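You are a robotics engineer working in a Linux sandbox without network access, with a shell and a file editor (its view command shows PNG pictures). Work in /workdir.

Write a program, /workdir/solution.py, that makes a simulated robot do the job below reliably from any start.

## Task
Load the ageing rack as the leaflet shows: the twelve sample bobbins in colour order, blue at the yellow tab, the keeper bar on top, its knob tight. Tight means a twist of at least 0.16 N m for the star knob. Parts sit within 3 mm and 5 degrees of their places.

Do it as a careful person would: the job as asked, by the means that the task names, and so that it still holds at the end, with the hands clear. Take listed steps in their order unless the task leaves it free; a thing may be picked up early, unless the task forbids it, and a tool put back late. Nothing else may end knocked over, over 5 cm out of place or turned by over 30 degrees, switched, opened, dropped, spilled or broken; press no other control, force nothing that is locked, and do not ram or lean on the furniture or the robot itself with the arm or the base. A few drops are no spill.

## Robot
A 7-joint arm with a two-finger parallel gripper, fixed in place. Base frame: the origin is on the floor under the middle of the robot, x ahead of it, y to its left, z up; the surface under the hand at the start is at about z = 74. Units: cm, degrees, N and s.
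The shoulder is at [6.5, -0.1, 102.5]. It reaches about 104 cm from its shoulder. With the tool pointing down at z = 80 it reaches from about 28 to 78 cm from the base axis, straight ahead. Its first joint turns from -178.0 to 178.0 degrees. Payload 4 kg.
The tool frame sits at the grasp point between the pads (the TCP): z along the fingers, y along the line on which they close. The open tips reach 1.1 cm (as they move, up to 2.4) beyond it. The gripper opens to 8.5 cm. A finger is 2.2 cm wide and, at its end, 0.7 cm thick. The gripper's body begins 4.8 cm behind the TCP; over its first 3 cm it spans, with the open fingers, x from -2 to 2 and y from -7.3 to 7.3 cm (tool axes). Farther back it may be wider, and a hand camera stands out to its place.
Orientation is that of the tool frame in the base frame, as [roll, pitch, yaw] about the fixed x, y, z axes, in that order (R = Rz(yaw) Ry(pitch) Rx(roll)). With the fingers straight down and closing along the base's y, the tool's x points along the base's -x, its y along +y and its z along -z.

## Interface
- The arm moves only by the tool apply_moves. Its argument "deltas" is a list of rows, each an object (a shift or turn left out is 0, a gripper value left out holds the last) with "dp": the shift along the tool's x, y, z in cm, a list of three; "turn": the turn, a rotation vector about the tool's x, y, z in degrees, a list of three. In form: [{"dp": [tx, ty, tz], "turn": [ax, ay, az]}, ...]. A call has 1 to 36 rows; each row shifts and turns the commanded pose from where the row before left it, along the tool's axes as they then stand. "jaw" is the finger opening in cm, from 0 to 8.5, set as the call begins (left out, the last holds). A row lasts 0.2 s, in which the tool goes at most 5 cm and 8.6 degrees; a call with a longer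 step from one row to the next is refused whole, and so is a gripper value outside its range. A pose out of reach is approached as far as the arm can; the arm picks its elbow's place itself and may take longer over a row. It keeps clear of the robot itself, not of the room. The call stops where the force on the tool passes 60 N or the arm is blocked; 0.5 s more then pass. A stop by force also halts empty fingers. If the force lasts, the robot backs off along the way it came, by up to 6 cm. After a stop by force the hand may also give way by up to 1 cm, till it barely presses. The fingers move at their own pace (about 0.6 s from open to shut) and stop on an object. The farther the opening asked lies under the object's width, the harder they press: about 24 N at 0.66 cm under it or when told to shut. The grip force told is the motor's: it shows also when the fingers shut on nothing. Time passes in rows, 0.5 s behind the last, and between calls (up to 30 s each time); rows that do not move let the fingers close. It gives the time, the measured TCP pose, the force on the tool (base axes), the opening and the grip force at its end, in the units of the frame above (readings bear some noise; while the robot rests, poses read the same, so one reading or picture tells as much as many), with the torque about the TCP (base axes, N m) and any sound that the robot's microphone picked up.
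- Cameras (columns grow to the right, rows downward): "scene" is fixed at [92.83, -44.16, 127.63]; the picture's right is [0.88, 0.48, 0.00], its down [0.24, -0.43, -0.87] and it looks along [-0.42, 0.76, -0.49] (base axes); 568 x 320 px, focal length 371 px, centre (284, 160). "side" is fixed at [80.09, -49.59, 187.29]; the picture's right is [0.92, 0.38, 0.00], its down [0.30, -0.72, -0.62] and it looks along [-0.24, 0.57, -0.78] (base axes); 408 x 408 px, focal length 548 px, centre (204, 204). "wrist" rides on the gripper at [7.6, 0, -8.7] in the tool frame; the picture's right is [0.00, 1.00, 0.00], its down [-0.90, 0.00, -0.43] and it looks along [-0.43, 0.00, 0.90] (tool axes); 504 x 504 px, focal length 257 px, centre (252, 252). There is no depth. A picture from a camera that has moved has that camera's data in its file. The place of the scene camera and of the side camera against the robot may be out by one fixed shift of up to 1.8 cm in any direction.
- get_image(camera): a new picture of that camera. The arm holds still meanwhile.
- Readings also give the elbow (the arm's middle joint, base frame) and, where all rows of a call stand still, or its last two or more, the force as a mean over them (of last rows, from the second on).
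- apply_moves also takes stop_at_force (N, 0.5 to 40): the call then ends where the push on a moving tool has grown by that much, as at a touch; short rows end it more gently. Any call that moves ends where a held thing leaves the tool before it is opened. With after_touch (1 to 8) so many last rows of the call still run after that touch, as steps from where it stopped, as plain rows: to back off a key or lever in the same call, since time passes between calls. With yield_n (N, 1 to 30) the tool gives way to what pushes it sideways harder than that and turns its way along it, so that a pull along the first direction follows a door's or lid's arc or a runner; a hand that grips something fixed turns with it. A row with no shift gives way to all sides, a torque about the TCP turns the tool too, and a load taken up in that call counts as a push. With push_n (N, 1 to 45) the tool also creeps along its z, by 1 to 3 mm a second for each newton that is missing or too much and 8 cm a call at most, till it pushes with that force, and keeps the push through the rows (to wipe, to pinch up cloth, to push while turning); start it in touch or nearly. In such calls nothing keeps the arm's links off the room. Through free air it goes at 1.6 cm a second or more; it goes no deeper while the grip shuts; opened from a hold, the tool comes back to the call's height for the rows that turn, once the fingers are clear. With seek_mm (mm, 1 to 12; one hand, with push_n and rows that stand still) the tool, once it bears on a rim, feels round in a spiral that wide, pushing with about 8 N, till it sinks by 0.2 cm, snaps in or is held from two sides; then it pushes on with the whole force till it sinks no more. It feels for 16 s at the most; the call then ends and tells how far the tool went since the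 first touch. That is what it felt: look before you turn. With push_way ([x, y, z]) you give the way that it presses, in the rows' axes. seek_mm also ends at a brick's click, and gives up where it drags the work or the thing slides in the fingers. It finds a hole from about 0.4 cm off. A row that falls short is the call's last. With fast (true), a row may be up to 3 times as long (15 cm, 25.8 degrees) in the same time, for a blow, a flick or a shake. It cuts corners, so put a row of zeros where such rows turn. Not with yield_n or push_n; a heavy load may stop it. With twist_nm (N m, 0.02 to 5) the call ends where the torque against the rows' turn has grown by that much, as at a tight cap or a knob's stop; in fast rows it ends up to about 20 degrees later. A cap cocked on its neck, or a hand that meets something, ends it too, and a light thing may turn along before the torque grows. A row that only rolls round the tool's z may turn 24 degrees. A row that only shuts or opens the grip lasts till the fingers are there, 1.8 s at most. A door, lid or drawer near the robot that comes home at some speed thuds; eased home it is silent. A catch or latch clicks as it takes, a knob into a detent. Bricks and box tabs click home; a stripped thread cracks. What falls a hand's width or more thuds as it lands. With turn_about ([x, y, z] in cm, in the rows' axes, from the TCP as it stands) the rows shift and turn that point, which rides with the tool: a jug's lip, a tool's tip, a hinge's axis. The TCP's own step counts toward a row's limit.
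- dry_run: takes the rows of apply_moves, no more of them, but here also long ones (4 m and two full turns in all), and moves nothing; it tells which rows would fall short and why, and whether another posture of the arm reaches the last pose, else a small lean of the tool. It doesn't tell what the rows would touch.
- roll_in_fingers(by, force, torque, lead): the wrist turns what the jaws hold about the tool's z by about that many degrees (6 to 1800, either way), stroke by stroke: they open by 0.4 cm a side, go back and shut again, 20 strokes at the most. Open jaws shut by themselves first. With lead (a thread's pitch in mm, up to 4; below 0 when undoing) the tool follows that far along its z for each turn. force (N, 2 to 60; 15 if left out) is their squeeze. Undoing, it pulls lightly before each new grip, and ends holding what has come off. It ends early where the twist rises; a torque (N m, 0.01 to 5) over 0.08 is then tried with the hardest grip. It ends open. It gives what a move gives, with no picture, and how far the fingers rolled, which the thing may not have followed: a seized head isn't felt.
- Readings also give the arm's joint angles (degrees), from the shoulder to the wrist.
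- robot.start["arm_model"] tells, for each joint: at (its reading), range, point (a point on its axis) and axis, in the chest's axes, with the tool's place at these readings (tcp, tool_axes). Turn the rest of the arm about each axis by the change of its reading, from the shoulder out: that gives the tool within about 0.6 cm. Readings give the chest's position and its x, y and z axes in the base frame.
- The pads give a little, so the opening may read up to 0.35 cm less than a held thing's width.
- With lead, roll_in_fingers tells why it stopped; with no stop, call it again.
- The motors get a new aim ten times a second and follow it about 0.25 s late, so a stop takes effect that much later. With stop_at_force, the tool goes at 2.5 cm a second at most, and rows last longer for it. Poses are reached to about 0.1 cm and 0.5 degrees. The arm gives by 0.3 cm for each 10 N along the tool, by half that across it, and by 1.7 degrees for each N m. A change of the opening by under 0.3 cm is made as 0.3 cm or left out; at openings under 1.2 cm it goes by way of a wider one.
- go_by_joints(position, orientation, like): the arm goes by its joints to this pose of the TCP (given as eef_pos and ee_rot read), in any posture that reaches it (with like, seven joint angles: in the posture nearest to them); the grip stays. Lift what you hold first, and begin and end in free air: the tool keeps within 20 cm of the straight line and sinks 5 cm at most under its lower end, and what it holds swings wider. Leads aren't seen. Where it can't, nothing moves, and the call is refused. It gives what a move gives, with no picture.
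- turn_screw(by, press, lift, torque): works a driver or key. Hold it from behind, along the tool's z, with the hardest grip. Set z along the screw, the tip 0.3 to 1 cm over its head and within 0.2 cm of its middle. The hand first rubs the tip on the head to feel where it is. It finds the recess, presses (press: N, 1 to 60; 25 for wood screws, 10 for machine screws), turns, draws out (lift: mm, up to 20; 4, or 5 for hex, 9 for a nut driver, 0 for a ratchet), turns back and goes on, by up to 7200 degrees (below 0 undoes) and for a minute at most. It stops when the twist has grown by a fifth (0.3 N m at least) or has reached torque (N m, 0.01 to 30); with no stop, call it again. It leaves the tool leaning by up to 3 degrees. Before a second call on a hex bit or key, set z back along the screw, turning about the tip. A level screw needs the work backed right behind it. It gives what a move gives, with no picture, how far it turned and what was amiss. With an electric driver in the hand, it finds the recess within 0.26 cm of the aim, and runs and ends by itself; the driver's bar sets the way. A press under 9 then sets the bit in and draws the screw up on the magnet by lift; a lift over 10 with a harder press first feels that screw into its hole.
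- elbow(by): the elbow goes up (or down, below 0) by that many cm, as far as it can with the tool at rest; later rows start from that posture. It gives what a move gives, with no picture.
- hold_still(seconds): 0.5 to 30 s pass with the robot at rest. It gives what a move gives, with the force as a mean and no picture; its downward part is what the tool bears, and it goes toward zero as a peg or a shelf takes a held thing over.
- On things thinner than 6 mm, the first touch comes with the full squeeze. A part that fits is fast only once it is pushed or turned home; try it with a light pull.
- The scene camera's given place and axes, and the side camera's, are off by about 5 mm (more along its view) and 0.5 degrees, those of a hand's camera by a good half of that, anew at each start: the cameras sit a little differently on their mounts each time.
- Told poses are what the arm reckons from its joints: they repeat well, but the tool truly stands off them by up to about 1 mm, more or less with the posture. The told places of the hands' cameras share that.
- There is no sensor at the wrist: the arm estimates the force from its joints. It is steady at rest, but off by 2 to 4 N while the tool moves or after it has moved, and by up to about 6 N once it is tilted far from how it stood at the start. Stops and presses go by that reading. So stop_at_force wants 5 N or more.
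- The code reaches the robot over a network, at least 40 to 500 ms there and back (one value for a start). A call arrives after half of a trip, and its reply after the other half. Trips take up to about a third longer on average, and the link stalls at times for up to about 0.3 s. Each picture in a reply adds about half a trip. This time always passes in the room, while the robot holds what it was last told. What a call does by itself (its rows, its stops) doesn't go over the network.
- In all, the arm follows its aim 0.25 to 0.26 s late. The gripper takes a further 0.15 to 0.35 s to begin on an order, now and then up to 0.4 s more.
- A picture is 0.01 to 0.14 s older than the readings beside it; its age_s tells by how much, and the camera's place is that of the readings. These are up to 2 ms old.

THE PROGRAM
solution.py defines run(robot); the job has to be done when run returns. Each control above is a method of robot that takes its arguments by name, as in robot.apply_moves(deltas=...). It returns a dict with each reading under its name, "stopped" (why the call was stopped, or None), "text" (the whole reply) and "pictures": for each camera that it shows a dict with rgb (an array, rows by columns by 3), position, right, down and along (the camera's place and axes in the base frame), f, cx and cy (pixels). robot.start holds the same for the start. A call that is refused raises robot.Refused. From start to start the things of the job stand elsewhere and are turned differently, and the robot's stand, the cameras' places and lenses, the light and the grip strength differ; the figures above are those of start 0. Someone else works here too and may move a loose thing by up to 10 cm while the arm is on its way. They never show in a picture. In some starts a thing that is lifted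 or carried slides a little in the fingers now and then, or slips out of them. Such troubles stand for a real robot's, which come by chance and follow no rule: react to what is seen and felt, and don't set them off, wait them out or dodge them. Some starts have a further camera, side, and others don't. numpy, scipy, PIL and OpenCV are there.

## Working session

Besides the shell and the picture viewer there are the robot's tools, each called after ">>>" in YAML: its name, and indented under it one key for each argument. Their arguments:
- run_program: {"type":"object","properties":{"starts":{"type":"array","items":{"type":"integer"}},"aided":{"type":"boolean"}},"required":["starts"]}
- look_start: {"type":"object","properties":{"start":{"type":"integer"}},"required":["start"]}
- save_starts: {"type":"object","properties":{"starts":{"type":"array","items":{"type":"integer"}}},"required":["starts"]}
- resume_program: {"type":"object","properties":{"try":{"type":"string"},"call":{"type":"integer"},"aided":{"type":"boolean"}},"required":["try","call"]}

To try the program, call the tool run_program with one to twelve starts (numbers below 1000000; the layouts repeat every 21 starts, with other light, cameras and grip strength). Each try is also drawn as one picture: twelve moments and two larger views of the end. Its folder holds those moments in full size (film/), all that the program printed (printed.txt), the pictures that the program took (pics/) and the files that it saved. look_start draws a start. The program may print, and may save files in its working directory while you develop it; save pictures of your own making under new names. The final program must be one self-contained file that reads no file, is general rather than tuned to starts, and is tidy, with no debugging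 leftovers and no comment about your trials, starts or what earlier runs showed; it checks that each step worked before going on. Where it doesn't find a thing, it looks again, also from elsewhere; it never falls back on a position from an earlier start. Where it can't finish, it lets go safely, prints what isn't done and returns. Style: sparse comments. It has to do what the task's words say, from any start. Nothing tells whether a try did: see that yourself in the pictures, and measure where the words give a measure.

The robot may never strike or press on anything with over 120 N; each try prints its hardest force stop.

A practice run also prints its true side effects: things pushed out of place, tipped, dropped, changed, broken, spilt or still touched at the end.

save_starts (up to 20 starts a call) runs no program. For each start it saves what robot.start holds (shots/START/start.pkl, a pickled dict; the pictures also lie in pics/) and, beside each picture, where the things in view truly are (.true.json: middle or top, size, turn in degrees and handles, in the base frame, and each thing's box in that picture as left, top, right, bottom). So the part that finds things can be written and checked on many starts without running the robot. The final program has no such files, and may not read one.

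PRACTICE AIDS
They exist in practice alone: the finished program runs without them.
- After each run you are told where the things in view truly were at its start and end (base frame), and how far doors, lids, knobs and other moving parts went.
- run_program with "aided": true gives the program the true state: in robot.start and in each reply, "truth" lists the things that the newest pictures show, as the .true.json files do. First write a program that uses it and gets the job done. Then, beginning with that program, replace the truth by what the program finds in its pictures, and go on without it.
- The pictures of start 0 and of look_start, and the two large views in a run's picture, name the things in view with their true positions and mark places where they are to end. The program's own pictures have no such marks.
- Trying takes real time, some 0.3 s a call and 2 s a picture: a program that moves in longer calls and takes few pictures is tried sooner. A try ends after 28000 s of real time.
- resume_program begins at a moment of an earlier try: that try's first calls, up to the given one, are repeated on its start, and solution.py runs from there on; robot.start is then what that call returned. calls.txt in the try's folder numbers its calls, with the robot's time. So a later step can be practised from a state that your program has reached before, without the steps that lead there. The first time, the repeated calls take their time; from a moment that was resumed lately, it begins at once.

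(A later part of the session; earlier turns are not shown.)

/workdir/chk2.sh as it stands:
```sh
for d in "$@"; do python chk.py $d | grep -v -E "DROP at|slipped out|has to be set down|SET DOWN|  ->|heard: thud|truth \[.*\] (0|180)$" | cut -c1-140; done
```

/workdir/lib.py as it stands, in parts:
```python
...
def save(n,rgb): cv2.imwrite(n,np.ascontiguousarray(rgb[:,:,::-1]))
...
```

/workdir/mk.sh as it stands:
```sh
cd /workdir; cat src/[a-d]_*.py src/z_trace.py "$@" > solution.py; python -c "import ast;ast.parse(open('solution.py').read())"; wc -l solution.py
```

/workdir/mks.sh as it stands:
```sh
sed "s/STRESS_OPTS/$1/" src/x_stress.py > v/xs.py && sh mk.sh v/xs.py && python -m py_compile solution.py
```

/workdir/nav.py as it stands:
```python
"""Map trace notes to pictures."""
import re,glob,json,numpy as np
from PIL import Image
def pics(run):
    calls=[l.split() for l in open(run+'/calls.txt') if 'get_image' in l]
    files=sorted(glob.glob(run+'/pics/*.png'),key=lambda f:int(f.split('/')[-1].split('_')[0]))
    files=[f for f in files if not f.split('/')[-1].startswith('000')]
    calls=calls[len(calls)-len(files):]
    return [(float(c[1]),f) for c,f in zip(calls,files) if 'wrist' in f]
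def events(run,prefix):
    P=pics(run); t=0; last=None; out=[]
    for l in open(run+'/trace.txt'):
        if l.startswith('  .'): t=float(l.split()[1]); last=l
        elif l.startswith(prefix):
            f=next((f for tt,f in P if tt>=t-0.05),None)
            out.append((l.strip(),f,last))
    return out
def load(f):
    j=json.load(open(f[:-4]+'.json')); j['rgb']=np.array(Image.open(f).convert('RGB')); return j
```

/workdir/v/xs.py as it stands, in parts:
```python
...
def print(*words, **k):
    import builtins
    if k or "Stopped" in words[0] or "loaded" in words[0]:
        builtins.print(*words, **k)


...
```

```bash
cd /workdir && grep -n -B3 -E "truth .* (180|179|178)$" runs/016_start2/trace.txt runs/020_start*/trace.txt | grep -E "search|truth" | cut -c1-120 | head -20; python - <<'E'
import json,glob
f=sorted(glob.glob('shots/3/pics/*scene*.true.json'))[0]
for t in json.load(open(f)) if isinstance(json.load(open(f)),list) else json.load(open(f))['things']:
    if 'blue' in t['name'] or 'bar' in t['name'] or 'knob' in t['name'] or 'rack' in t['name']: print(t)
E
```

```text
runs/016_start2/trace.txt:598:  truth [-42.1  -3.8   0.7] 180
runs/016_start2/trace.txt:667:  truth [29.8 -2.1  0.7] 180
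runs/016_start2/trace.txt:878:  truth [ -7.1 -10.6   0.7] 180
runs/020_start3/trace.txt:632:  truth [-33.1   4.3   0.7] 180
runs/020_start4/trace.txt:204:  truth [24.9 -5.9  0.7] 180
runs/020_start4/trace.txt:370:  truth [25.1 -6.   0.7] 180
runs/020_start4/trace.txt:448:  truth [-26.3  -1.    0.7] 180
runs/020_start4/trace.txt:724:  truth [-10.4  16.9   0.7] 180
runs/020_start4/trace.txt:874:  truth [  8.  -10.9   0.7] 180
runs/020_start4/trace.txt:1038:  truth [-21.2 -13.2   0.7] 180
runs/020_start5/trace.txt-418-search grey 1.45 [54.5 25.7 77. ] [0. 0. 1.]
runs/020_start5/trace.txt:420:  truth [ 4.4 -1.4  1.8] 180
runs/020_start5/trace.txt:2495:  truth [-29.7   7.9   0.6] 180
runs/020_start5/trace.txt:2559:  truth [11.6 19.6  0.6] 180
runs/020_start5/trace.txt-3236-search knob 1.92 [61.7 13.8 75. ] [ 0.04  0.   -1.  ]
runs/020_start5/trace.txt:3238:  truth [20.1 -4.5 -0.2] 180
{'name': 'blue sample bobbin', 'centre': [72.6, 7.2, 75.8], 'size': [4.4, 4.4, 3.6], 'yaw': -127.0, 'tilt': 0, 'foot_top_z': [74.0, 77.6], 'box': [352, 147, 369, 164]}
{'name': 'keeper bar', 'centre': [39.1, 21.5, 75.6], 'size': [33.0, 4.4, 0.8], 'yaw': -49.0, 'tilt': 0, 'foot_top_z': [75.2, 76.0], 'box': [294, 181, 396, 241]}
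{'name': 'star knob', 'centre': [53.9, 1.7, 75.0], 'size': [3.9, 3.9, 2.0], 'yaw': -113.0, 'tilt': 0, 'foot_top_z': [74.0, 76.0], 'box': [400, 173, 417, 185]}
{'name': 'ageing rack', 'centre': [51.6, 30.4, 77.2], 'size': [37.0, 15.6, 6.4], 'yaw': -45.0, 'tilt': 0, 'foot_top_z': [74.0, 80.4], 'box': [215, 154, 361, 229]}
```

```bash
cd /workdir && grep -n -E "^search|^  truth|^  bobbin" runs/020_start4/trace.txt | grep -B1 -E "truth .* (180|0)$" | grep -v '^--' | cut -c1-60 | tr '\n' ';'; cat > t_fl.py <<'E'
import nav,numpy as np,cv2
from PIL import Image
run='runs/020_start4'
E=nav.events(run,'in hand'); seen={}
for l,f,last in E: seen.setdefault(l.split()[2],f)
ims=[cv2.resize((((np.array(Image.open(f).convert('RGB'))[255:400,180:325]/255)**0.55)*255).astype(np.uint8),None,fx=1.6,fy=1.6,interpolation=cv2.INTER_CUBIC) for f in list(seen.values())[:12]]
Image.fromarray(np.vstack([np.hstack(ims[:6]),np.hstack(ims[6:12])])).save('v/k.png')
E
python t_fl.py
```

```text
203:  bobbin black -9.0 [8.] 0.0;204:  truth [24.9 -5.9  0.7] 180;265:search orange 1.8 [46.5 42.4 80.5] [ 0.04 -0.01  1.  ];267:  truth [-13.3   4.3   5.5] 0;369:  bobbin black -9.0 [8.] 0.02;370:  truth [25.1 -6.   0.7] 180;447:  bobbin brown 3.0 [8.] 0.0;448:  truth [-26.3  -1.    0.7] 180;505:search grey 1.46 [62.8 16.4 77. ] [-0.   -0.01  1.  ];507:  truth [16.7 -2.1  1.9] 0;578:  bobbin black -9.0 [8.] 0.02;579:  truth [24.2 -6.1  0.7] 0;678:  bobbin teal -9.0 [8.] 0.03;679:  truth [-27.3   5.3   0.7] 0;723:  bobbin white 0.2 [14.] 0.01;724:  truth [-10.4  16.9   0.7] 180;779:search red 1.87 [38.4 40.  76.9] [-0.01 -0.   -1.  ];781:  truth [-17.1  -3.3   1.9] 0;834:  bobbin black 0.6 [8.] 3.38;835:  truth [20.8 -1.   0.7] 0;873:  bobbin purple -9.0 [8.] 0.02;874:  truth [  8.  -10.9   0.7] 180;970:  bobbin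 pink -9.0 [8.] 0.01;971:  truth [25.  -5.2  0.7] 0;1037:  bobbin teal -9.0 [8.] 0.02;1038:  truth [-21.2 -13.2   0.7] 180;1091:search pink 1.63 [55.6 21.1 77. ] [ 0.01 -0.    1.  ];1093:  truth [ 8.4 -3.6  1.9] 0;1127:  bobbin teal 2.1 [] 5.78;1128:  truth [ -7.6 -10.7   0.7] 0;Traceback (most recent call last):
  File "/workdir/t_fl.py", line 7, in <module>
    Image.fromarray(np.vstack([np.hstack(ims[:6]),np.hstack(ims[6:12])])).save('v/k.png')
                    ~~~~~~~~~^^^^^^^^^^^^^^^^^^^^^^^^^^^^^^^^^^^^^^^^^^^
    return _nx.concatenate(arrs, 0, dtype=dtype, casting=casting)
           ~~~~~~~~~~~~~~~^^^^^^^^^^^^^^^^^^^^^^^^^^^^^^^^^^^^^^^
ValueError: all the input array dimensions except for the concatenation axis must match exactly, but along dimension 1, the array at index 0 has size 1392 and the array at index 1 has size 1160
```

View /workdir/v/k.png

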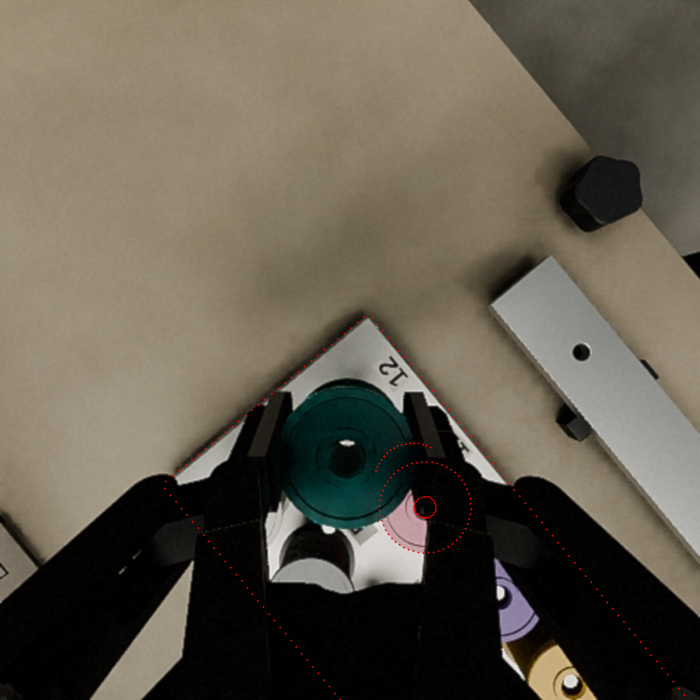

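```bash
cd /workdir && sed -i 's/^Image.fromarray(np.vstack/ims+=[ims[0]*0]*(12-len(ims)); print(list(seen))\nImage.fromarray(np.vstack/' t_fl.py && python t_fl.py
```

```text
['blue', 'orange', 'green', 'brown', 'grey', 'white', 'red', 'black', 'yellow', 'purple', 'teal']
```

View /workdir/v/k.png

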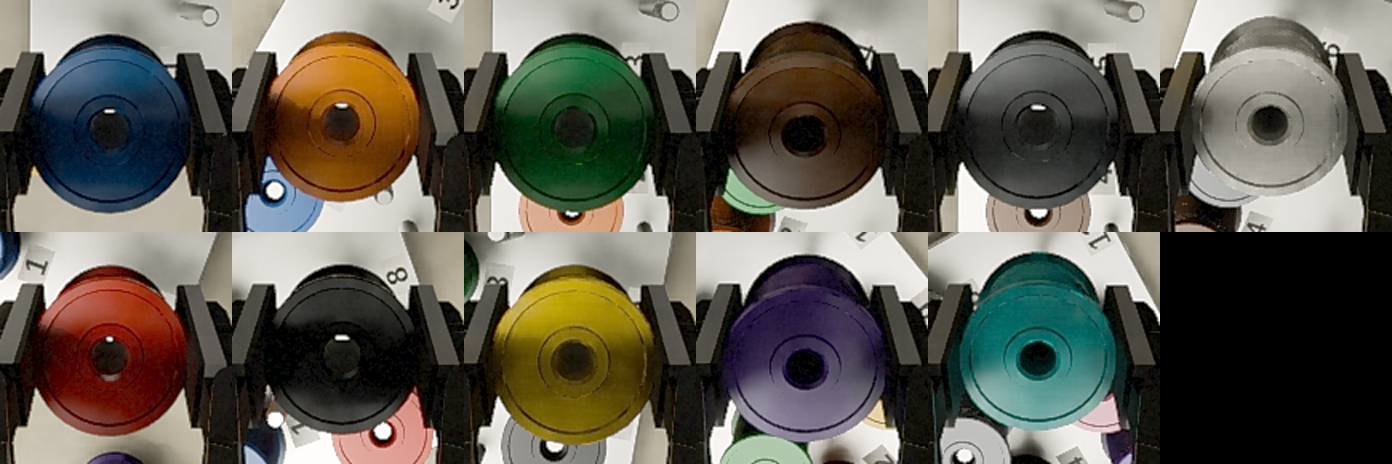

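```bash
cd /workdir && rm -rf src_v3 && cp -r src src_v3 && sh mks.sh 'DROPS |= {"keeper bar": 2, "knob": 1, "white": 2}; SEED = 5'
```

```text
1662 solution.py
```

>>> run_program:
  starts: [7,9,10]
  aided: true

```text
start 7: the program ran to its end; ended at 857 s after 506 calls; force stops 0; side effects: ar white on the floor; picture: runs/026_start7/film.png
truly, at the start (base frame, cm): blue sample bobbin middle [66.2, 14.5, 75.8], turned 168.0 degrees; orange sample bobbin middle [39.1, 62.4, 75.8], turned -152.0 degrees; green sample bobbin middle [79.1, 8.5, 75.8], turned 118.0 degrees; brown sample bobbin middle [25.7, 61.6, 75.8], turned 113.0 degrees; grey sample bobbin middle [65.0, -2.6, 75.8], turned 165.0 degrees; white sample bobbin middle [26.3, 46.7, 75.8], turned -39.0 degrees; red sample bobbin middle [32.5, 67.0, 75.8], turned 175.0 degrees; black sample bobbin middle [69.8, 6.5, 75.8], turned 149.0 degrees; yellow sample bobbin middle [76.9, 17.6, 75.8], turned -86.0 degrees; purple sample bobbin middle [35.5, 54.0, 75.8], turned 36.0 degrees; pink sample bobbin middle [59.5, 9.7, 75.8], turned -16.0 degrees; teal sample bobbin middle [9.5, 50.1, 75.8], turned 159.0 degrees; keeper bar middle [36.2, 24.7, 75.6], turned -46.0 degrees; star knob middle [55.8, 2.1, 75.0], turned -167.0 degrees
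truly, at the end (base frame, cm): blue sample bobbin middle [41.3, 45.9, 77.0], turned 108.0 degrees; orange sample bobbin middle [45.3, 41.9, 77.0], turned -149.0 degrees; green sample bobbin middle [49.3, 38.0, 77.0], turned 116.0 degrees; brown sample bobbin middle [53.3, 34.1, 77.0], turned 88.0 degrees; grey sample bobbin middle [57.3, 30.2, 77.0], turned 156.0 degrees; white sample bobbin middle [14.6, -83.8, 1.8], turned -14.0 degrees; red sample bobbin middle [32.5, 67.0, 75.8], turned 175.0 degrees; black sample bobbin middle [69.8, 6.5, 75.8], turned 149.0 degrees; yellow sample bobbin middle [76.9, 17.6, 75.8], turned -86.0 degrees; purple sample bobbin middle [36.0, 53.9, 75.8], turned 32.0 degrees; pink sample bobbin middle [59.5, 9.7, 75.8], turned -16.0 degrees; teal sample bobbin middle [9.5, 50.1, 75.8], turned 159.0 degrees; keeper bar middle [36.2, 24.7, 75.6], turned -46.0 degrees; star knob middle [55.8, 2.1, 75.0], turned -167.0 degrees; ageing rack middle [48.1, 34.2, 77.2], turned -45.0 degrees
Stopped: the white bobbin could not be fitted. Not fitted: white bobbin, red bobbin, black bobbin, yellow bobbin, purple bobbin, pink bobbin, teal bobbin, keeper bar, knob.

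start 9: the program ran to its end; ended at 2301 s after 1152 calls; force stops 0; side effects: none; picture: runs/026_start9/film.png
truly, at the start (base frame, cm): blue sample bobbin middle [75.7, 4.2, 75.8], turned 32.0 degrees; orange sample bobbin middle [47.0, 46.1, 75.8], turned 120.0 degrees; green sample bobbin middle [87.1, 3.2, 75.8], turned 155.0 degrees; brown sample bobbin middle [24.8, 36.2, 75.8], turned -171.0 degrees; grey sample bobbin middle [76.9, -11.5, 75.8], turned 57.0 degrees; white sample bobbin middle [28.9, 27.1, 75.8], turned -128.0 degrees; red sample bobbin middle [34.0, 46.4, 75.8], turned -7.0 degrees; black sample bobbin middle [79.6, -1.5, 75.8], turned -137.0 degrees; yellow sample bobbin middle [80.9, 12.3, 75.8], turned -97.0 degrees; purple sample bobbin middle [40.5, 42.2, 75.8], turned -137.0 degrees; pink sample bobbin middle [70.0, -0.6, 75.8], turned -30.0 degrees; teal sample bobbin middle [33.2, 55.9, 75.8], turned -41.0 degrees; keeper bar middle [46.3, 13.8, 75.6], turned -45.0 degrees; star knob middle [61.1, -5.7, 75.0], turned -148.0 degrees; ageing rack middle [58.7, 23.3, 77.2], turned -45.0 degrees
truly, at the end (base frame, cm): blue sample bobbin middle [52.0, 35.1, 77.0], turned 50.0 degrees; orange sample bobbin middle [56.0, 31.1, 77.0], turned 98.0 degrees; green sample bobbin middle [59.9, 27.1, 77.0], turned -87.0 degrees; brown sample bobbin middle [63.8, 23.2, 77.0], turned -66.0 degrees; grey sample bobbin middle [67.8, 19.2, 77.0], turned 108.0 degrees; white sample bobbin middle [71.8, 15.2, 77.0], turned -72.0 degrees; red sample bobbin middle [46.9, 30.0, 77.0], turned -44.0 degrees; black sample bobbin middle [50.8, 26.0, 77.0], turned -59.0 degrees; yellow sample bobbin middle [54.8,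 22.1, 77.0], turned 150.0 degrees; purple sample bobbin middle [58.7, 18.1, 77.0], turned -99.0 degrees; pink sample bobbin middle [62.7, 14.1, 77.0], turned -23.0 degrees; teal sample bobbin middle [66.7, 10.2, 77.0], turned -22.0 degrees; keeper bar middle [59.4, 22.6, 79.2], turned -45.0 degrees; star knob middle [59.3, 22.6, 80.6], turned -156.0 degrees; ageing rack middle [58.6, 23.3, 77.2], turned -45.0 degrees; leaflet middle [67.9, 49.2, 87.3], turned -42.0 degrees
The rack is loaded and its knob is tight.

start 10: the program ran to its end; ended at 1075 s after 529 calls; force stops 0; side effects: ar white on the floor; picture: runs/026_start10/film.png
truly, at the start (base frame, cm): blue sample bobbin middle [61.6, 10.6, 75.8], turned -105.0 degrees; orange sample bobbin middle [33.1, 55.3, 75.8], turned 148.0 degrees; green sample bobbin middle [86.6, 12.6, 75.8], turned 77.0 degrees; brown sample bobbin middle [19.3, 51.8, 75.8], turned 120.0 degrees; grey sample bobbin middle [63.6, -0.6, 75.8], turned 96.0 degrees; white sample bobbin middle [14.8, 42.6, 75.8], turned 95.0 degrees; red sample bobbin middle [26.4, 71.9, 75.8], turned 141.0 degrees; black sample bobbin middle [74.4, 18.5, 75.8], turned -127.0 degrees; yellow sample bobbin middle [62.5, 30.2, 75.8], turned -130.0 degrees; purple sample bobbin middle [24.4, 44.0, 75.8], turned 160.0 degrees; pink sample bobbin middle [52.0, 0.6, 75.8], turned 48.0 degrees; teal sample bobbin middle [8.2, 54.5, 75.8], turned -173.0 degrees; keeper bar middle [32.2, 20.9, 75.6], turned -45.0 degrees; star knob middle [46.0, 4.9, 75.0], turned 21.0 degrees; ageing rack middle [44.5, 30.4, 77.2], turned -45.0 degrees
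truly, at the end (base frame, cm): blue sample bobbin middle [38.2, 42.0, 77.0], turned -57.0 degrees; orange sample bobbin middle [42.1, 38.2, 77.0], turned 92.0 degrees; green sample bobbin middle [46.1, 34.2, 77.0], turned -5.0 degrees; brown sample bobbin middle [50.1, 30.3, 77.0], turned 159.0 degrees; grey sample bobbin middle [54.1, 26.4, 77.0], turned 136.0 degrees; white sample bobbin middle [49.8, -61.2, 2.2], turned 149.0 degrees; red sample bobbin middle [26.4, 71.9, 75.8], turned 141.0 degrees; black sample bobbin middle [74.4, 18.5, 75.8], turned -127.0 degrees; yellow sample bobbin middle [62.6, 30.2, 75.8], turned -130.0 degrees; purple sample bobbin middle [24.1, 43.9, 75.8], turned 161.0 degrees; pink sample bobbin middle [52.0, 0.6, 75.8], turned 48.0 degrees; teal sample bobbin middle [8.2, 54.5, 75.8], turned -173.0 degrees; keeper bar middle [32.2, 20.9, 75.6], turned -45.0 degrees; star knob middle [46.0, 4.9, 75.0], turned 21.0 degrees; green cord plug middle [-2.5, 75.9, 74.4], turned -45.0 degrees
Stopped: the white bobbin was not found. Not fitted: white bobbin, red bobbin, black bobbin, yellow bobbin, purple bobbin, pink bobbin, teal bobbin, keeper bar, knob.
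```

```bash
cd /workdir; python chk.py runs/026_start7 | awk '$1>430 || NR<2' | cut -c1-150 | head -70
```

```text
== runs/026_start7
446 DROP at [29.9 57.2 86.7] 2 15
449 RETRY brown it slipped out of the fingers
472   truth [-28.3   3.4   0.7] 0
487   . 530.2 [31.29 55.6  86.72] hl [-5. 25. -0.] err ... } stopped in row 5: the held thing left the tool; the commanded pose is now the measured on
488 RETRY brown it slipped out of the fingers
511   truth [-29.4   3.6   0.7] 0
547 DROP at [63.   6.3 86.7] 3 13
548   . 593.8 [60.89 15.17 86.75] hl [-45.  25.  -0.]  ... } heard: thud
550 RETRY grey it slipped out of the fingers
572   truth [20.2 -1.2  0.7] 0
612 DROP at [53.8 30.4 86.7] 11 16
615 RETRY white it slipped out of the fingers
636 search white 1.02 [59.1 26.7 79.4] [ 0.29 -0.84  0.45]
637   -> [11.87  2.59  4.28] 63.2
648 search white 1.06 [59.3 26.5 79. ] [ 0.34 -0.77  0.54]
649   -> [12.15  2.57  3.86] 57.3
661 search white 1.21 [59.1 26.5 79.2] [ 0.3  -0.75  0.59]
662   -> [11.97  2.42  4.12] 53.8
663   truth [11.9  2.4  4.4] 57
664 grasp white ((9.1, -0.36), ([-72.,   0.,  -5.])) ((1.1), (6.6000000000000005, False)) 
672 RETRY white the fingers missed it
693 search white 1.25 [59.3 26.6 79.2] [ 0.33 -0.73  0.6 ]
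694   -> [11.99  2.37  4.08] 52.9
695   truth [11.9  2.3  4.4] 57
696 grasp white ((7.13, -0.07), ([-45.,  19.,  41.])) ((0.79), (6.6000000000000005, False)) 
702 RETRY white it has to be set down first
703 SET DOWN white
704 UNTANGLE [  6.  50. -31. 120. -33. -38. -20.]
708   . 809.6 [65.04 -3.36 82.82] hl [87. 60.  0.] err ... } out of reach, approached as far as the arm can: row 24 (row 24: joint 7 at its end (1 is 
709 RETRY white the arm was held up
710 SET DOWN white
711 UNTANGLE [ -48.   91. -118.  103.  -93.  -86.  176.]
715   . 815.7 [65.04 -3.36 81.97] hl [87. 60. -0.] err ... } out of reach, approached as far as the arm can: row 4 (row 4: joint 6, 7 at its end (1 is
716 RETRY white the arm was held up
717 SET DOWN white
718 UNTANGLE [ -40.   90. -150.   99. -101. -117.  175.]
722   . 819.9 [65.04 -3.36 81.97] hl [87. 60. -0.] err ... } out of reach, approached as far as the arm can: row 2 (row 2: joint 6, 7 at its end (1 is
723 RETRY white the arm was held up
724 SET DOWN white
725 UNTANGLE [ -42.   84. -152.   96. -108. -118.  175.]
729   . 823.3 [65.04 -3.36 81.97] hl [87. 60. -0.] err ... } out of reach, approached as far as the arm can: row 1 (row 1: joint 6, 7 at its end (1 is
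730 RETRY white the arm was held up
731 SET DOWN white
732 UNTANGLE [ -43.   82. -153.   95. -111. -118.  175.]
736   . 826.7 [65.04 -3.36 81.97] hl [87. 60. -0.] err ... } out of reach, approached as far as the arm can: row 1 (row 1: joint 6, 7 at its end (1 is
737 RETRY white the arm was held up
738 SET DOWN white
739 UNTANGLE [ -43.   80. -153.   94. -112. -117.  175.]
743   . 830.1 [65.04 -3.36 81.97] hl [87. 60. -0.] err ... } out of reach, approached as far as the arm can: row 1 (row 1: joint 6, 7 at its end (1 is
744 RETRY white the arm was held up
745 SET DOWN white
746 UNTANGLE [ -43.   81. -153.   94. -112. -117.  175.]
750   . 833.5 [65.04 -3.36 81.97] hl [87. 60. -0.] err ... } out of reach, approached as far as the arm can: row 1 (row 1: joint 6, 7 at its end (1 is
751 RETRY white the arm was held up
752 SET DOWN white
753 UNTANGLE [ -43.   81. -153.   94. -112. -118.  176.]
757   . 836.8 [65.04 -3.36 81.97] hl [87. 60. -0.] err ... } out of reach, approached as far as the arm can: row 1 (row 1: joint 6, 7 at its end (1 is
758 RETRY white the arm was held up
759 SET DOWN white
760 UNTANGLE [ -43.   81. -153.   95. -112. -117.  176.]
764   . 840.2 [65.04 -3.36 81.97] hl [87. 60. -0.] err ... } out of reach, approached as far as the arm can: row 1 (row 1: joint 6, 7 at its end (1 is
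765 RETRY white the arm was held up
766 SET DOWN white
767 UNTANGLE [ -43.   80. -153.   94. -113. -117.  176.]
771   . 843.5 [65.04 -3.36 81.97] hl [87. 60. -0.] err ... } out of reach, approached as far as the arm can: row 1 (row 1: joint 6, 7 at its end (1 is
772 RETRY white the arm was held up
773 SET DOWN white
774 UNTANGLE [ -43.   80. -154.   94. -112. -118.  175.]
778   . 847.0 [65.04 -3.36 81.97] hl [87. 60. -0.] err ... } out of reach, approached as far as the arm can: row 1 (row 1: joint 6, 7 at its end (1 is
```

```bash
cd /workdir && python chk.py runs/026_start10 | grep -n -E "white|DROP" | tail -24 | cut -c1-150; echo; sh chk2.sh runs/026_start9 | cut -c1-130 | head -70
```

```text
29:356 DROP at [26.3 46.8 86.9] 3 15
38:452 DROP at [57.9 15.5 86.8] 6 12
45:515 DROP at [47.  27.4 86.8] 12 18
46:518 RETRY white it slipped out of the fingers
48:539 search white 1.01 [50.4 23.5 77.2] [0.43 0.9  0.04]
50:551 search white 1.18 [50.4 23.5 77.3] [0.41 0.91 0.04]
53:554 grasp white ((9.11, -0.31), ([ 62., -15., -12.])) ((1.04), (5.4, False)) 
54:560 RETRY white a finger met something
55:580 search white 1.04 [50.4 23.5 77.4] [0.41 0.91 0.01]
57:592 search white 1.16 [50.5 23.4 77.2] [0.42 0.91 0.03]
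60:595 grasp white ((9.5, -0.12), ([ 59., -14., -21.])) ((1.45), (5.4, False)) 
61:601 RETRY white it has to be set down first
62:602 SET DOWN white
64:645 DROP at [58.9 20.  85.1] 4 7
65:648 RETRY white it slipped out of the fingers
67:669 search white 0.71 [54.1 26.4 80.3] [-0.07  0.04  1.  ]
68:681 search white 0.75 [54.1 26.4 80.4] [-0.   -0.01  1.  ]
69:693 search white 0.46 [30.9 37.8 79.5] [ 0.7  -0.7   0.14]
70:706 search white 0.97 [72.9 26.1 77.9] [0.58 0.58 0.57]
72:718 search white 0.88 [60.5 23.4 77.4] [0.7  0.71 0.07]
73:730 search white 0.22 [41.6 66.2 83.5] [0.61 0.47 0.64]
74:741 search white 0.57 [74.6 17.8 79.3] [ 0.13 -0.44  0.89]
75:752 search white 0.71 [54.  26.5 80.5] [-0.1   0.06  0.99]
76:764 search white 0.27 [ 8.1 86.6 76.7] [0.62 0.62 0.49]

== runs/026_start9
30 rack [59.36 22.93 75.21] -44.83 [ 0.04 -0.31  0.46 -0.24  0.1   0.07] 97
88 search blue 2.3 [53.4 27.1 77. ] [0.01 0.01 1.  ]
101 in hand blue [ 0.03  0.03 -0.03] 0.59 free [0.09 0.03 0.05] 2.2 0.9 0.74 1.21
143 search orange 2.3 [56.  31.4 76.9] [-0.    0.01  1.  ]
182 search green 1.79 [73.3  8.8 76. ] [-0.55  0.83  0.06]
184   truth [19.9 -0.4  0.9] 90
185 grasp green ((2.91, 1.0), ([-48.,  34., -14.])) ((0.92), (6.6000000000000005, False)) 
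258   . 288.2 [55.55 26.25 86.83] hl [-13.  25.  -0.]  ... } stopped in row 10: the held thing left the tool; the commanded pose i
411 search white 1.69 [43.8 22.8 76.6] [0.37 0.38 0.85]
413   truth [-10.9 -11.3   1.5] 33
414 grasp white ((2.49, 1.05), ([43., -0., -2.])) ((1.1), (6.6000000000000005, False)) 
490 search white 1.49 [54.5 17.2 77.3] [-0.77  0.64  0.05]
492   truth [ 0.4 -7.6  2.2] 90
493 grasp white ((2.84, 1.07), ([-37., -14.,  16.])) ((1.02), (6.6000000000000005, False)) 
585 search red 2.09 [35.4 37.8 76. ] [0.81 0.58 0.07]
587   truth [-27.4  -6.5   1. ] 90
588 grasp red ((2.56, 2.2), ([ 35., -30.,  -1.])) ((0.95), (6.6000000000000005, False)) 
637   . 704.9 [47.08 30.16 84.33] hl [-35.  25.  -0.]  ... } stopped in row 7: the held thing left the tool; the commanded pose is
658 search red 1.86 [39.1 34.1 76.1] [-0.73  0.68  0.04]
671 search red 2.16 [39.  34.1 76.2] [-0.72  0.69  0.04]
673   truth [-22.3  -6.5   1. ] 90
674 grasp red ((2.67, 2.08), ([-42., -30.,   5.])) ((0.95), (6.6000000000000005, False)) 
684   . 757.4 [31.11 34.24 81.48] hl [-38.  60.  -0.]  ... } stopped in row 1: the held thing left the tool; the commanded pose is
748 INSPECT [0.02 0.21 0.03] 0.18 16
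758 search black 1.37 [55.9 25.8 77.4] [-0.35  0.94  0.03]
760   truth [-4.2 -0.7  2.2] 90
761 grasp black ((6.69, 0.41), ([21.,  0.,  2.])) ((2.8), (4.6, False)) 
794 search black 1.68 [31.8 33.9 76. ] [-0.14 -0.99  0.05]
796   truth [-27.3 -11.9   1. ] 90
797 grasp black ((2.67, 4.65), ([ 81., -30.,  -2.])) ((0.95), (6.6000000000000005, False)) 
887 search yellow 1.74 [64.  18.  77.3] [-0.73 -0.68  0.06]
889   truth [ 6.8 -0.6  2.2] 90
890 grasp yellow ((4.88, 0.31), ([34., 44., 12.])) ((1.12), (5.4, False)) 
897 RETRY yellow a finger met something
906 INSPECT [0.05 0.23 0.05] 0.1 16
916 search yellow 1.74 [64.  18.  77.4] [-0.72 -0.69  0.06]
918   truth [ 7.  -0.8  2.2] 90
919 grasp yellow ((5.87, 0.13), ([-136.,  -30.,    0.])) ((1.39), (5.4, False)) 
970 slide on yellow 3.33
975 slide on yellow 3.33
1034 slide on purple 3.15
1039 slide on purple 2.9
1081 search pink 1.95 [68.3  5.1 76.5] [ 0.3  -0.28  0.91]
1083   truth [19.  -6.8  1.4] 27
1084 grasp pink ((2.55, 1.06), ([-57.,  15.,  -7.])) ((1.06), (6.6000000000000005, False)) 
1169 search teal 1.76 [55.4 27.2 79.2] [0.62 0.12 0.77]
1171   truth [-5.8 -0.2  4. ] 140
1172 grasp teal ((6.64, -0.0), ([32., 14., 21.])) ((1.45), (5.4, False)) 
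1268 INSPECT [ 0.05 -0.21 -0.03] -0.04 9
1277 search keeper bar 1.26 [57.5 21.7 80. ] [-0.27 -0.27  0.93]
1279   truth [-0.7 -2.4  4.8] 23
1280 grasp keeper bar ((4.75, 0.05), ([135.,  25.,  -0.])) ((1.28), (6.6, np.False_)) 
1290   . 1498.3 [57.13 22.09 87.98] hl [135.  25.  -0.] ... } stopped in row 4: the held thing left the tool; the commanded pose i
1309 search keeper bar 1.08 [57.5 22.1 80.1] [-0.29 -0.29  0.91]
1319 search keeper bar 1.09 [57.5 22.1 80.1] [-0.28 -0.29  0.91]
1329 search keeper bar 1.03 [57.4 22.1 79.9] [-0.27 -0.28  0.92]
1339 search keeper bar 1.04 [57.4 22.1 80.1] [-0.29 -0.29  0.91]
1349 search keeper bar 0.85 [57.5 22.  80.2] [-0.3 -0.3  0.9]
1358 search keeper bar 0.17 [59.8 46.2 78.2] [-0.55 -0.6   0.58]
1361 travel (3.31, 11.82, 5.0, -16)
1367 search keeper bar 0.36 [85.1 21.  79.6] [0.32 0.28 0.91]
1376 search keeper bar 0.99 [57.5 22.1 80.1] [-0.29 -0.31  0.91]
1386 search keeper bar 0.95 [57.5 22.2 80.1] [-0.29 -0.29  0.91]
1396 search keeper bar 0.5 [ 3.3 42.3 77.6] [0.14 0.36 0.92]
1397   truth [-0.7 -2.4  4.9] 25
1398 grasp keeper bar ((4.21, 0.12), ([135.,  25.,  -0.])) ((1.24), (6.6, np.False_)) 
1430 search keeper bar 1.4 [33.2 56.2 74.3] [-0.   -0.01  1.  ]
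1466 search keeper bar 1.52 [43.2 42.9 77.4] [-0.15  0.11  0.98]
1468   truth [-25.5   2.5   2.2] 11
```

```bash
cd /workdir && f() { sed -E 's/err \[[^]]*\] \[[^]]*\]//; s/F \[[^]]*\]//' | cut -c1-260; }; sed -n '696,716p' runs/026_start7/trace.txt | f; tail -8 runs/026_start7/trace.txt | f; echo; sed -n '640,649p' runs/026_start10/trace.txt | f; echo; sh chk2.sh runs/026_start9 | awk '$1>1468' | cut -c1-130; sed -n '1398,1412p;1430,1446p' runs/026_start9/trace.txt | f
```

```text
grasp white ((7.13, -0.07), array([-45.,  19.,  41.])) (np.float64(0.79), (6.6000000000000005, False)) {}
travel (0.68, 3.48, 5.0, None)
  . 790.4 [56.03 21.78 86.69] hl [-45.  19.  41.]  q [ -1  37 -34 127 -34 -31 -20]  w 6.6 0.2 {'jaw': 6.6000000000000005}
  . 791.7 [57.53 24.06 83.2 ] hl [-45.  20.  41.]  q [  3  44 -33 124 -34 -35 -20]  w 6.6 0.0 {}
  . 793.9 [58.71 26.16 80.11] hl [-45.  20.  41.]  q [  7  50 -31 120 -34 -38 -20]  w 6.6 0.1 {'stop_at_force': 8}
  . 795.7 [58.71 26.16 80.11] hl [-45.  20.  41.]  q [  6  50 -31 120 -33 -38 -20]  w 4.35 19.9 {'jaw': 0.0}
RETRY white it has to be set down first
SET DOWN white
UNTANGLE [  6.  50. -31. 120. -33. -38. -20.]
  . 799.6 [58.71 26.16 97.91] hl [-45.  20.  41.]  q [ 21  21 -10 114 -98  -8  34]  w 4.35 19.2 {}
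  . 803.1 [ 41.84  17.8  111.91] hl [-45.  20.  41.]  q [  24  -16   -5  123 -174  -29  109]  w 4.35 19.2 {}
travel (0.15, 4.77, 3.0, None)
  . 809.6 [65.04 -3.36 82.82] hl [87. 60.  0.]  q [ -48   91 -118  103  -93  -86  176]  w 4.32 18.6 {} out of reach, approached as far as the arm can: row 24 (row 24: joint 7 at its end (1 is at the shoulder); short by 0.7 cm and 2.0 degrees)
RETRY white the arm was held up
SET DOWN white
UNTANGLE [ -48.   91. -118.  103.  -93.  -86.  176.]
  . 811.5 [58.5   2.6  97.91] hl [50. 31.  0.]  q [ -46   85 -124   97  -98  -92  176]  w 4.32 19.3 {}
  . 813.8 [ 45.96   1.98 111.91] hl [50. 31.  0.]  q [ -54   69 -139   99 -118 -100  166]  w 4.32 19.3 {}
travel (0.15, 4.71, 3.0, None)
  . 815.7 [65.04 -3.36 81.97] hl [87. 60. -0.]  q [ -40   90 -150   99 -101 -117  175]  w 4.32 18.7 {} out of reach, approached as far as the arm can: row 4 (row 4: joint 6, 7 at its end (1 is at the shoulder); short by 2.1 cm and 2.0 degrees)
RETRY white the arm was held up
UNTANGLE [ -43.   80. -154.   94. -112. -118.  175.]
  . 844.7 [ 46.2    0.4  111.39] hl [65. 33. -0.]  q [ -43   80 -154   94 -112 -118  175]  w 4.32 18.7 {}
  . 845.7 [ 46.01   0.4  111.91] hl [65. 33. -0.]  q [ -43   80 -154   94 -113 -118  175]  w 4.32 19.1 {}
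travel (0.15, 4.71, 3.0, None)
  . 847.0 [65.04 -3.36 81.97] hl [87. 60. -0.]  q [ -43   80 -154   94 -113 -118  176]  w 4.32 19.3 {} out of reach, approached as far as the arm can: row 1 (row 1: joint 6, 7 at its end (1 is at the shoulder); short by 2.5 cm and 2.0 degrees)
  . 854.7 [46.23  0.39 75.9 ] hl [66. 33. -0.]  q [ -43  104 -151  115 -102 -117  176]  w 4.32 18.8 {'stop_at_force': 7} out of reach, approached as far as the arm can: row 18 (row 18: joint 6, 7 at its end (1 is at the shoulder); short by 1.0 cm and 0.0 degre
  . 856.0 [46.09  0.59 94.7 ] hl [65. 33.  0.]  q [ -43  103 -151  115 -102 -117  176]  w 5.24 0.0 {'jaw': 5.25} heard: thud, thud, thud
  . 857.0 [46.09  0.59 97.91] hl [65. 33.  0.]  q [ -45   98 -149  112 -105 -114  175]  w 5.24 0.1 {}

  . 855.6 [61.88 10.16 76.84] hl [-35.  25.   0.]  q [ 34  48  20  99  18  21 -73]  w 4.32 39.3 {'jaw': 0.0}
seat ((1.13, 0.29), array([-25.,  25.,  -0.]))
travel (0.32, 1.81, 6.3, None)
  . 857.6 [61.88 10.16 85.13] hl [-35.  25.   0.]  q [ 32  39  17  97  19  32 -70]  w 4.32 39.9 {}
  . 859.2 [58.92 19.97 85.13] hl [-27.  25.  -0.]  q [ 42  39  16  96  20  34 -73]  w 4.32 39.9 {}
DROP at [58.9 20.  85.1] 4 7
  . 860.6 [58.18 22.43 84.22] hl [-25.  25.  -0.]  q [ 45  40  16  96  20  33 -74]  w 5.41 0.0 {'jaw': 5.32}
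  . 862.1 [58.18 22.43 84.22] hl [-25.  25.  -0.]  q [ 45  40  16  96  20  33 -74]  w 1.47 0.0 {'jaw': 1.5}
RETRY white it slipped out of the fingers
travel (0.47, 3.98, 5.0, None)

== runs/026_start9
1476 in hand keeper bar [ 0.08  0.04 -0.06] 0.91 free [ 0.09  0.04 -0.01] 9.9 0.9 0.88 0.87
1481 in hand keeper bar [-0.08  0.02  0.04] 0.91 free [-0.08  0.02  0.08] 9.7 0.91 0.88 0.88
1514 INSPECT [-0.   -0.01 -0.1 ] -0.07 8
1523 search knob 1.62 [58.5 25.6 81.5] [0.15 0.99 0.01]
1525   truth [-2.5  1.2  6.3] 90
1526 grasp knob ((0.4, 1.18), ([ 82., -15.,   2.])) ((1.64), (5.86, False)) 
1557 search knob 1.83 [38.9 48.7 74.8] [-0.06  0.01  1.  ]
1575 knob on stud 0.46
1590 knob 2322.0 True [-0.06  0.   -0.05] 0.84 2.5
grasp keeper bar ((4.21, 0.12), array([135.,  25.,  -0.])) (np.float64(1.24), (6.6, np.False_)) {}
travel (0.77, 7.55, 5.0, None)
  . 1842.7 [57.18 22.36 89.8 ] hl [135.  25.  -0.]  q [-11  67 -70  59  35  88  94]  w 6.64 0.0 {'jaw': 6.6}
  . 1845.3 [57.12 22.27 89.69] hl [135.  25.  -0.]  q [  5  52 -16  60 -10  82 121]  w 6.64 0.1 {'elbow': {'by': 25}} out of reach, approached as far as the arm can: row 1
  . 1846.3 [57.18 22.36 85.3 ] hl [135.  25.  -0.]  q [  5  55 -16  63  -9  76 123]  w 6.64 0.1 {}
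  . 1848.5 [57.18 22.35 81.34] hl [135.  25.   0.]  q [  5  58 -16  64  -8  72 124]  w 6.64 0.1 {'stop_at_force': 8}
  . 1850.5 [57.18 22.35 81.34] hl [135.  25.   0.]  q [  5  58 -16  64  -8  72 124]  w 4.28 28.5 {'jaw': 0.0}
RETRY keeper bar it has to be set down first
SET DOWN keeper bar
travel (0.45, 2.63, 9.0, None)
  . 1852.5 [57.18 22.35 87.9 ] hl [135.  25.   0.]  q [  5  53 -15  61 -10  80 122]  w 4.28 28.5 {}
  . 1856.5 [32.92 56.26 81.87] hl [139.  25.  -0.]  q [ 44  56 -17  69 -13  55  93]  w 4.28 28.6 {}
  . 1859.2 [32.92 56.26 76.57] hl [139.  25.  -0.]  q [ 44  60 -18  70 -13  50  95]  w 4.28 28.8 {'stop_at_force': 7}
  . 1861.3 [32.92 56.26 76.57] hl [139.  25.  -0.]  q [ 44  60 -18  70 -13  50  95]  w 5.24 0.0 {'jaw': 5.180000000000001}
  . 1862.7 [32.92 56.26 84.57] hl [139.  25.  -0.]  q [ 44  54 -18  68 -12  58  91]  w 5.24 0.0 {}
search keeper bar 1.4 [33.2 56.2 74.3] [-0.   -0.01  1.  ]
  -> [-42.22   4.95  -0.87] 0.0
  truth [-42.    4.9  -0.8] 0
grasp keeper bar ((0.01, 8.42), array([-40.,  25.,  -0.])) (np.float64(2.16), (6.6, True)) {}
travel (0.48, 9.21, 5.0, None)
  . 1909.0 [32.98 56.4  85.  ] hl [-40.  25.  -0.]  q [  86   64   34   46   -7   83 -106]  w 6.64 0.0 {'jaw': 6.6}
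  . 1910.2 [32.9  56.22 80.67] hl [-41.  25.   0.]  q [  87   66   34   50   -7   77 -108]  w 6.64 0.0 {}
  . 1912.6 [32.94 56.25 76.62] hl [-41.  25.   0.]  q [  87   70   35   50  -10   74 -108]  w 6.64 0.1 {'stop_at_force': 8}
  . 1914.2 [32.94 56.25 76.62] hl [-41.  25.   0.]  q [  87   70   34   50  -10   75 -108]  w 4.39 28.9 {'jaw': 0.0}
  . 1915.4 [32.94 56.25 82.62] hl [-41.  25.   0.]  q [  87   65   35   49   -8   80 -107]  w 4.39 28.4 {}
in hand keeper bar [-0.    0.02 -0.04] 0.88 free [ 0.11  0.02 -0.08] 0.6 0.91 0.88 0.87
seat ((0.71, 0.52), array([-45.,  25.,  -0.]))
travel (0.45, 2.63, 9.0, None)
  . 1917.5 [32.94 56.25 88.05] hl [-41.  25.   0.]  q [  86   62   35   45   -7   86 -106]  w 4.39 29.1 {}
  . 1919.1 [42.33 44.47 88.05] hl [-42.  25.  -0.]  q [ 81  52  37  70  -4  68 -96]  w 4.39 28.3 {}
DROP at [42.3 44.5 88. ] 5 16
  . 1920.3 [47.96 37.4  88.05] hl [-43.  25.  -0.]  q [ 75  49  38  77  -4  61 -88]  w 5.36 0.1 {'jaw': 5.39}
```

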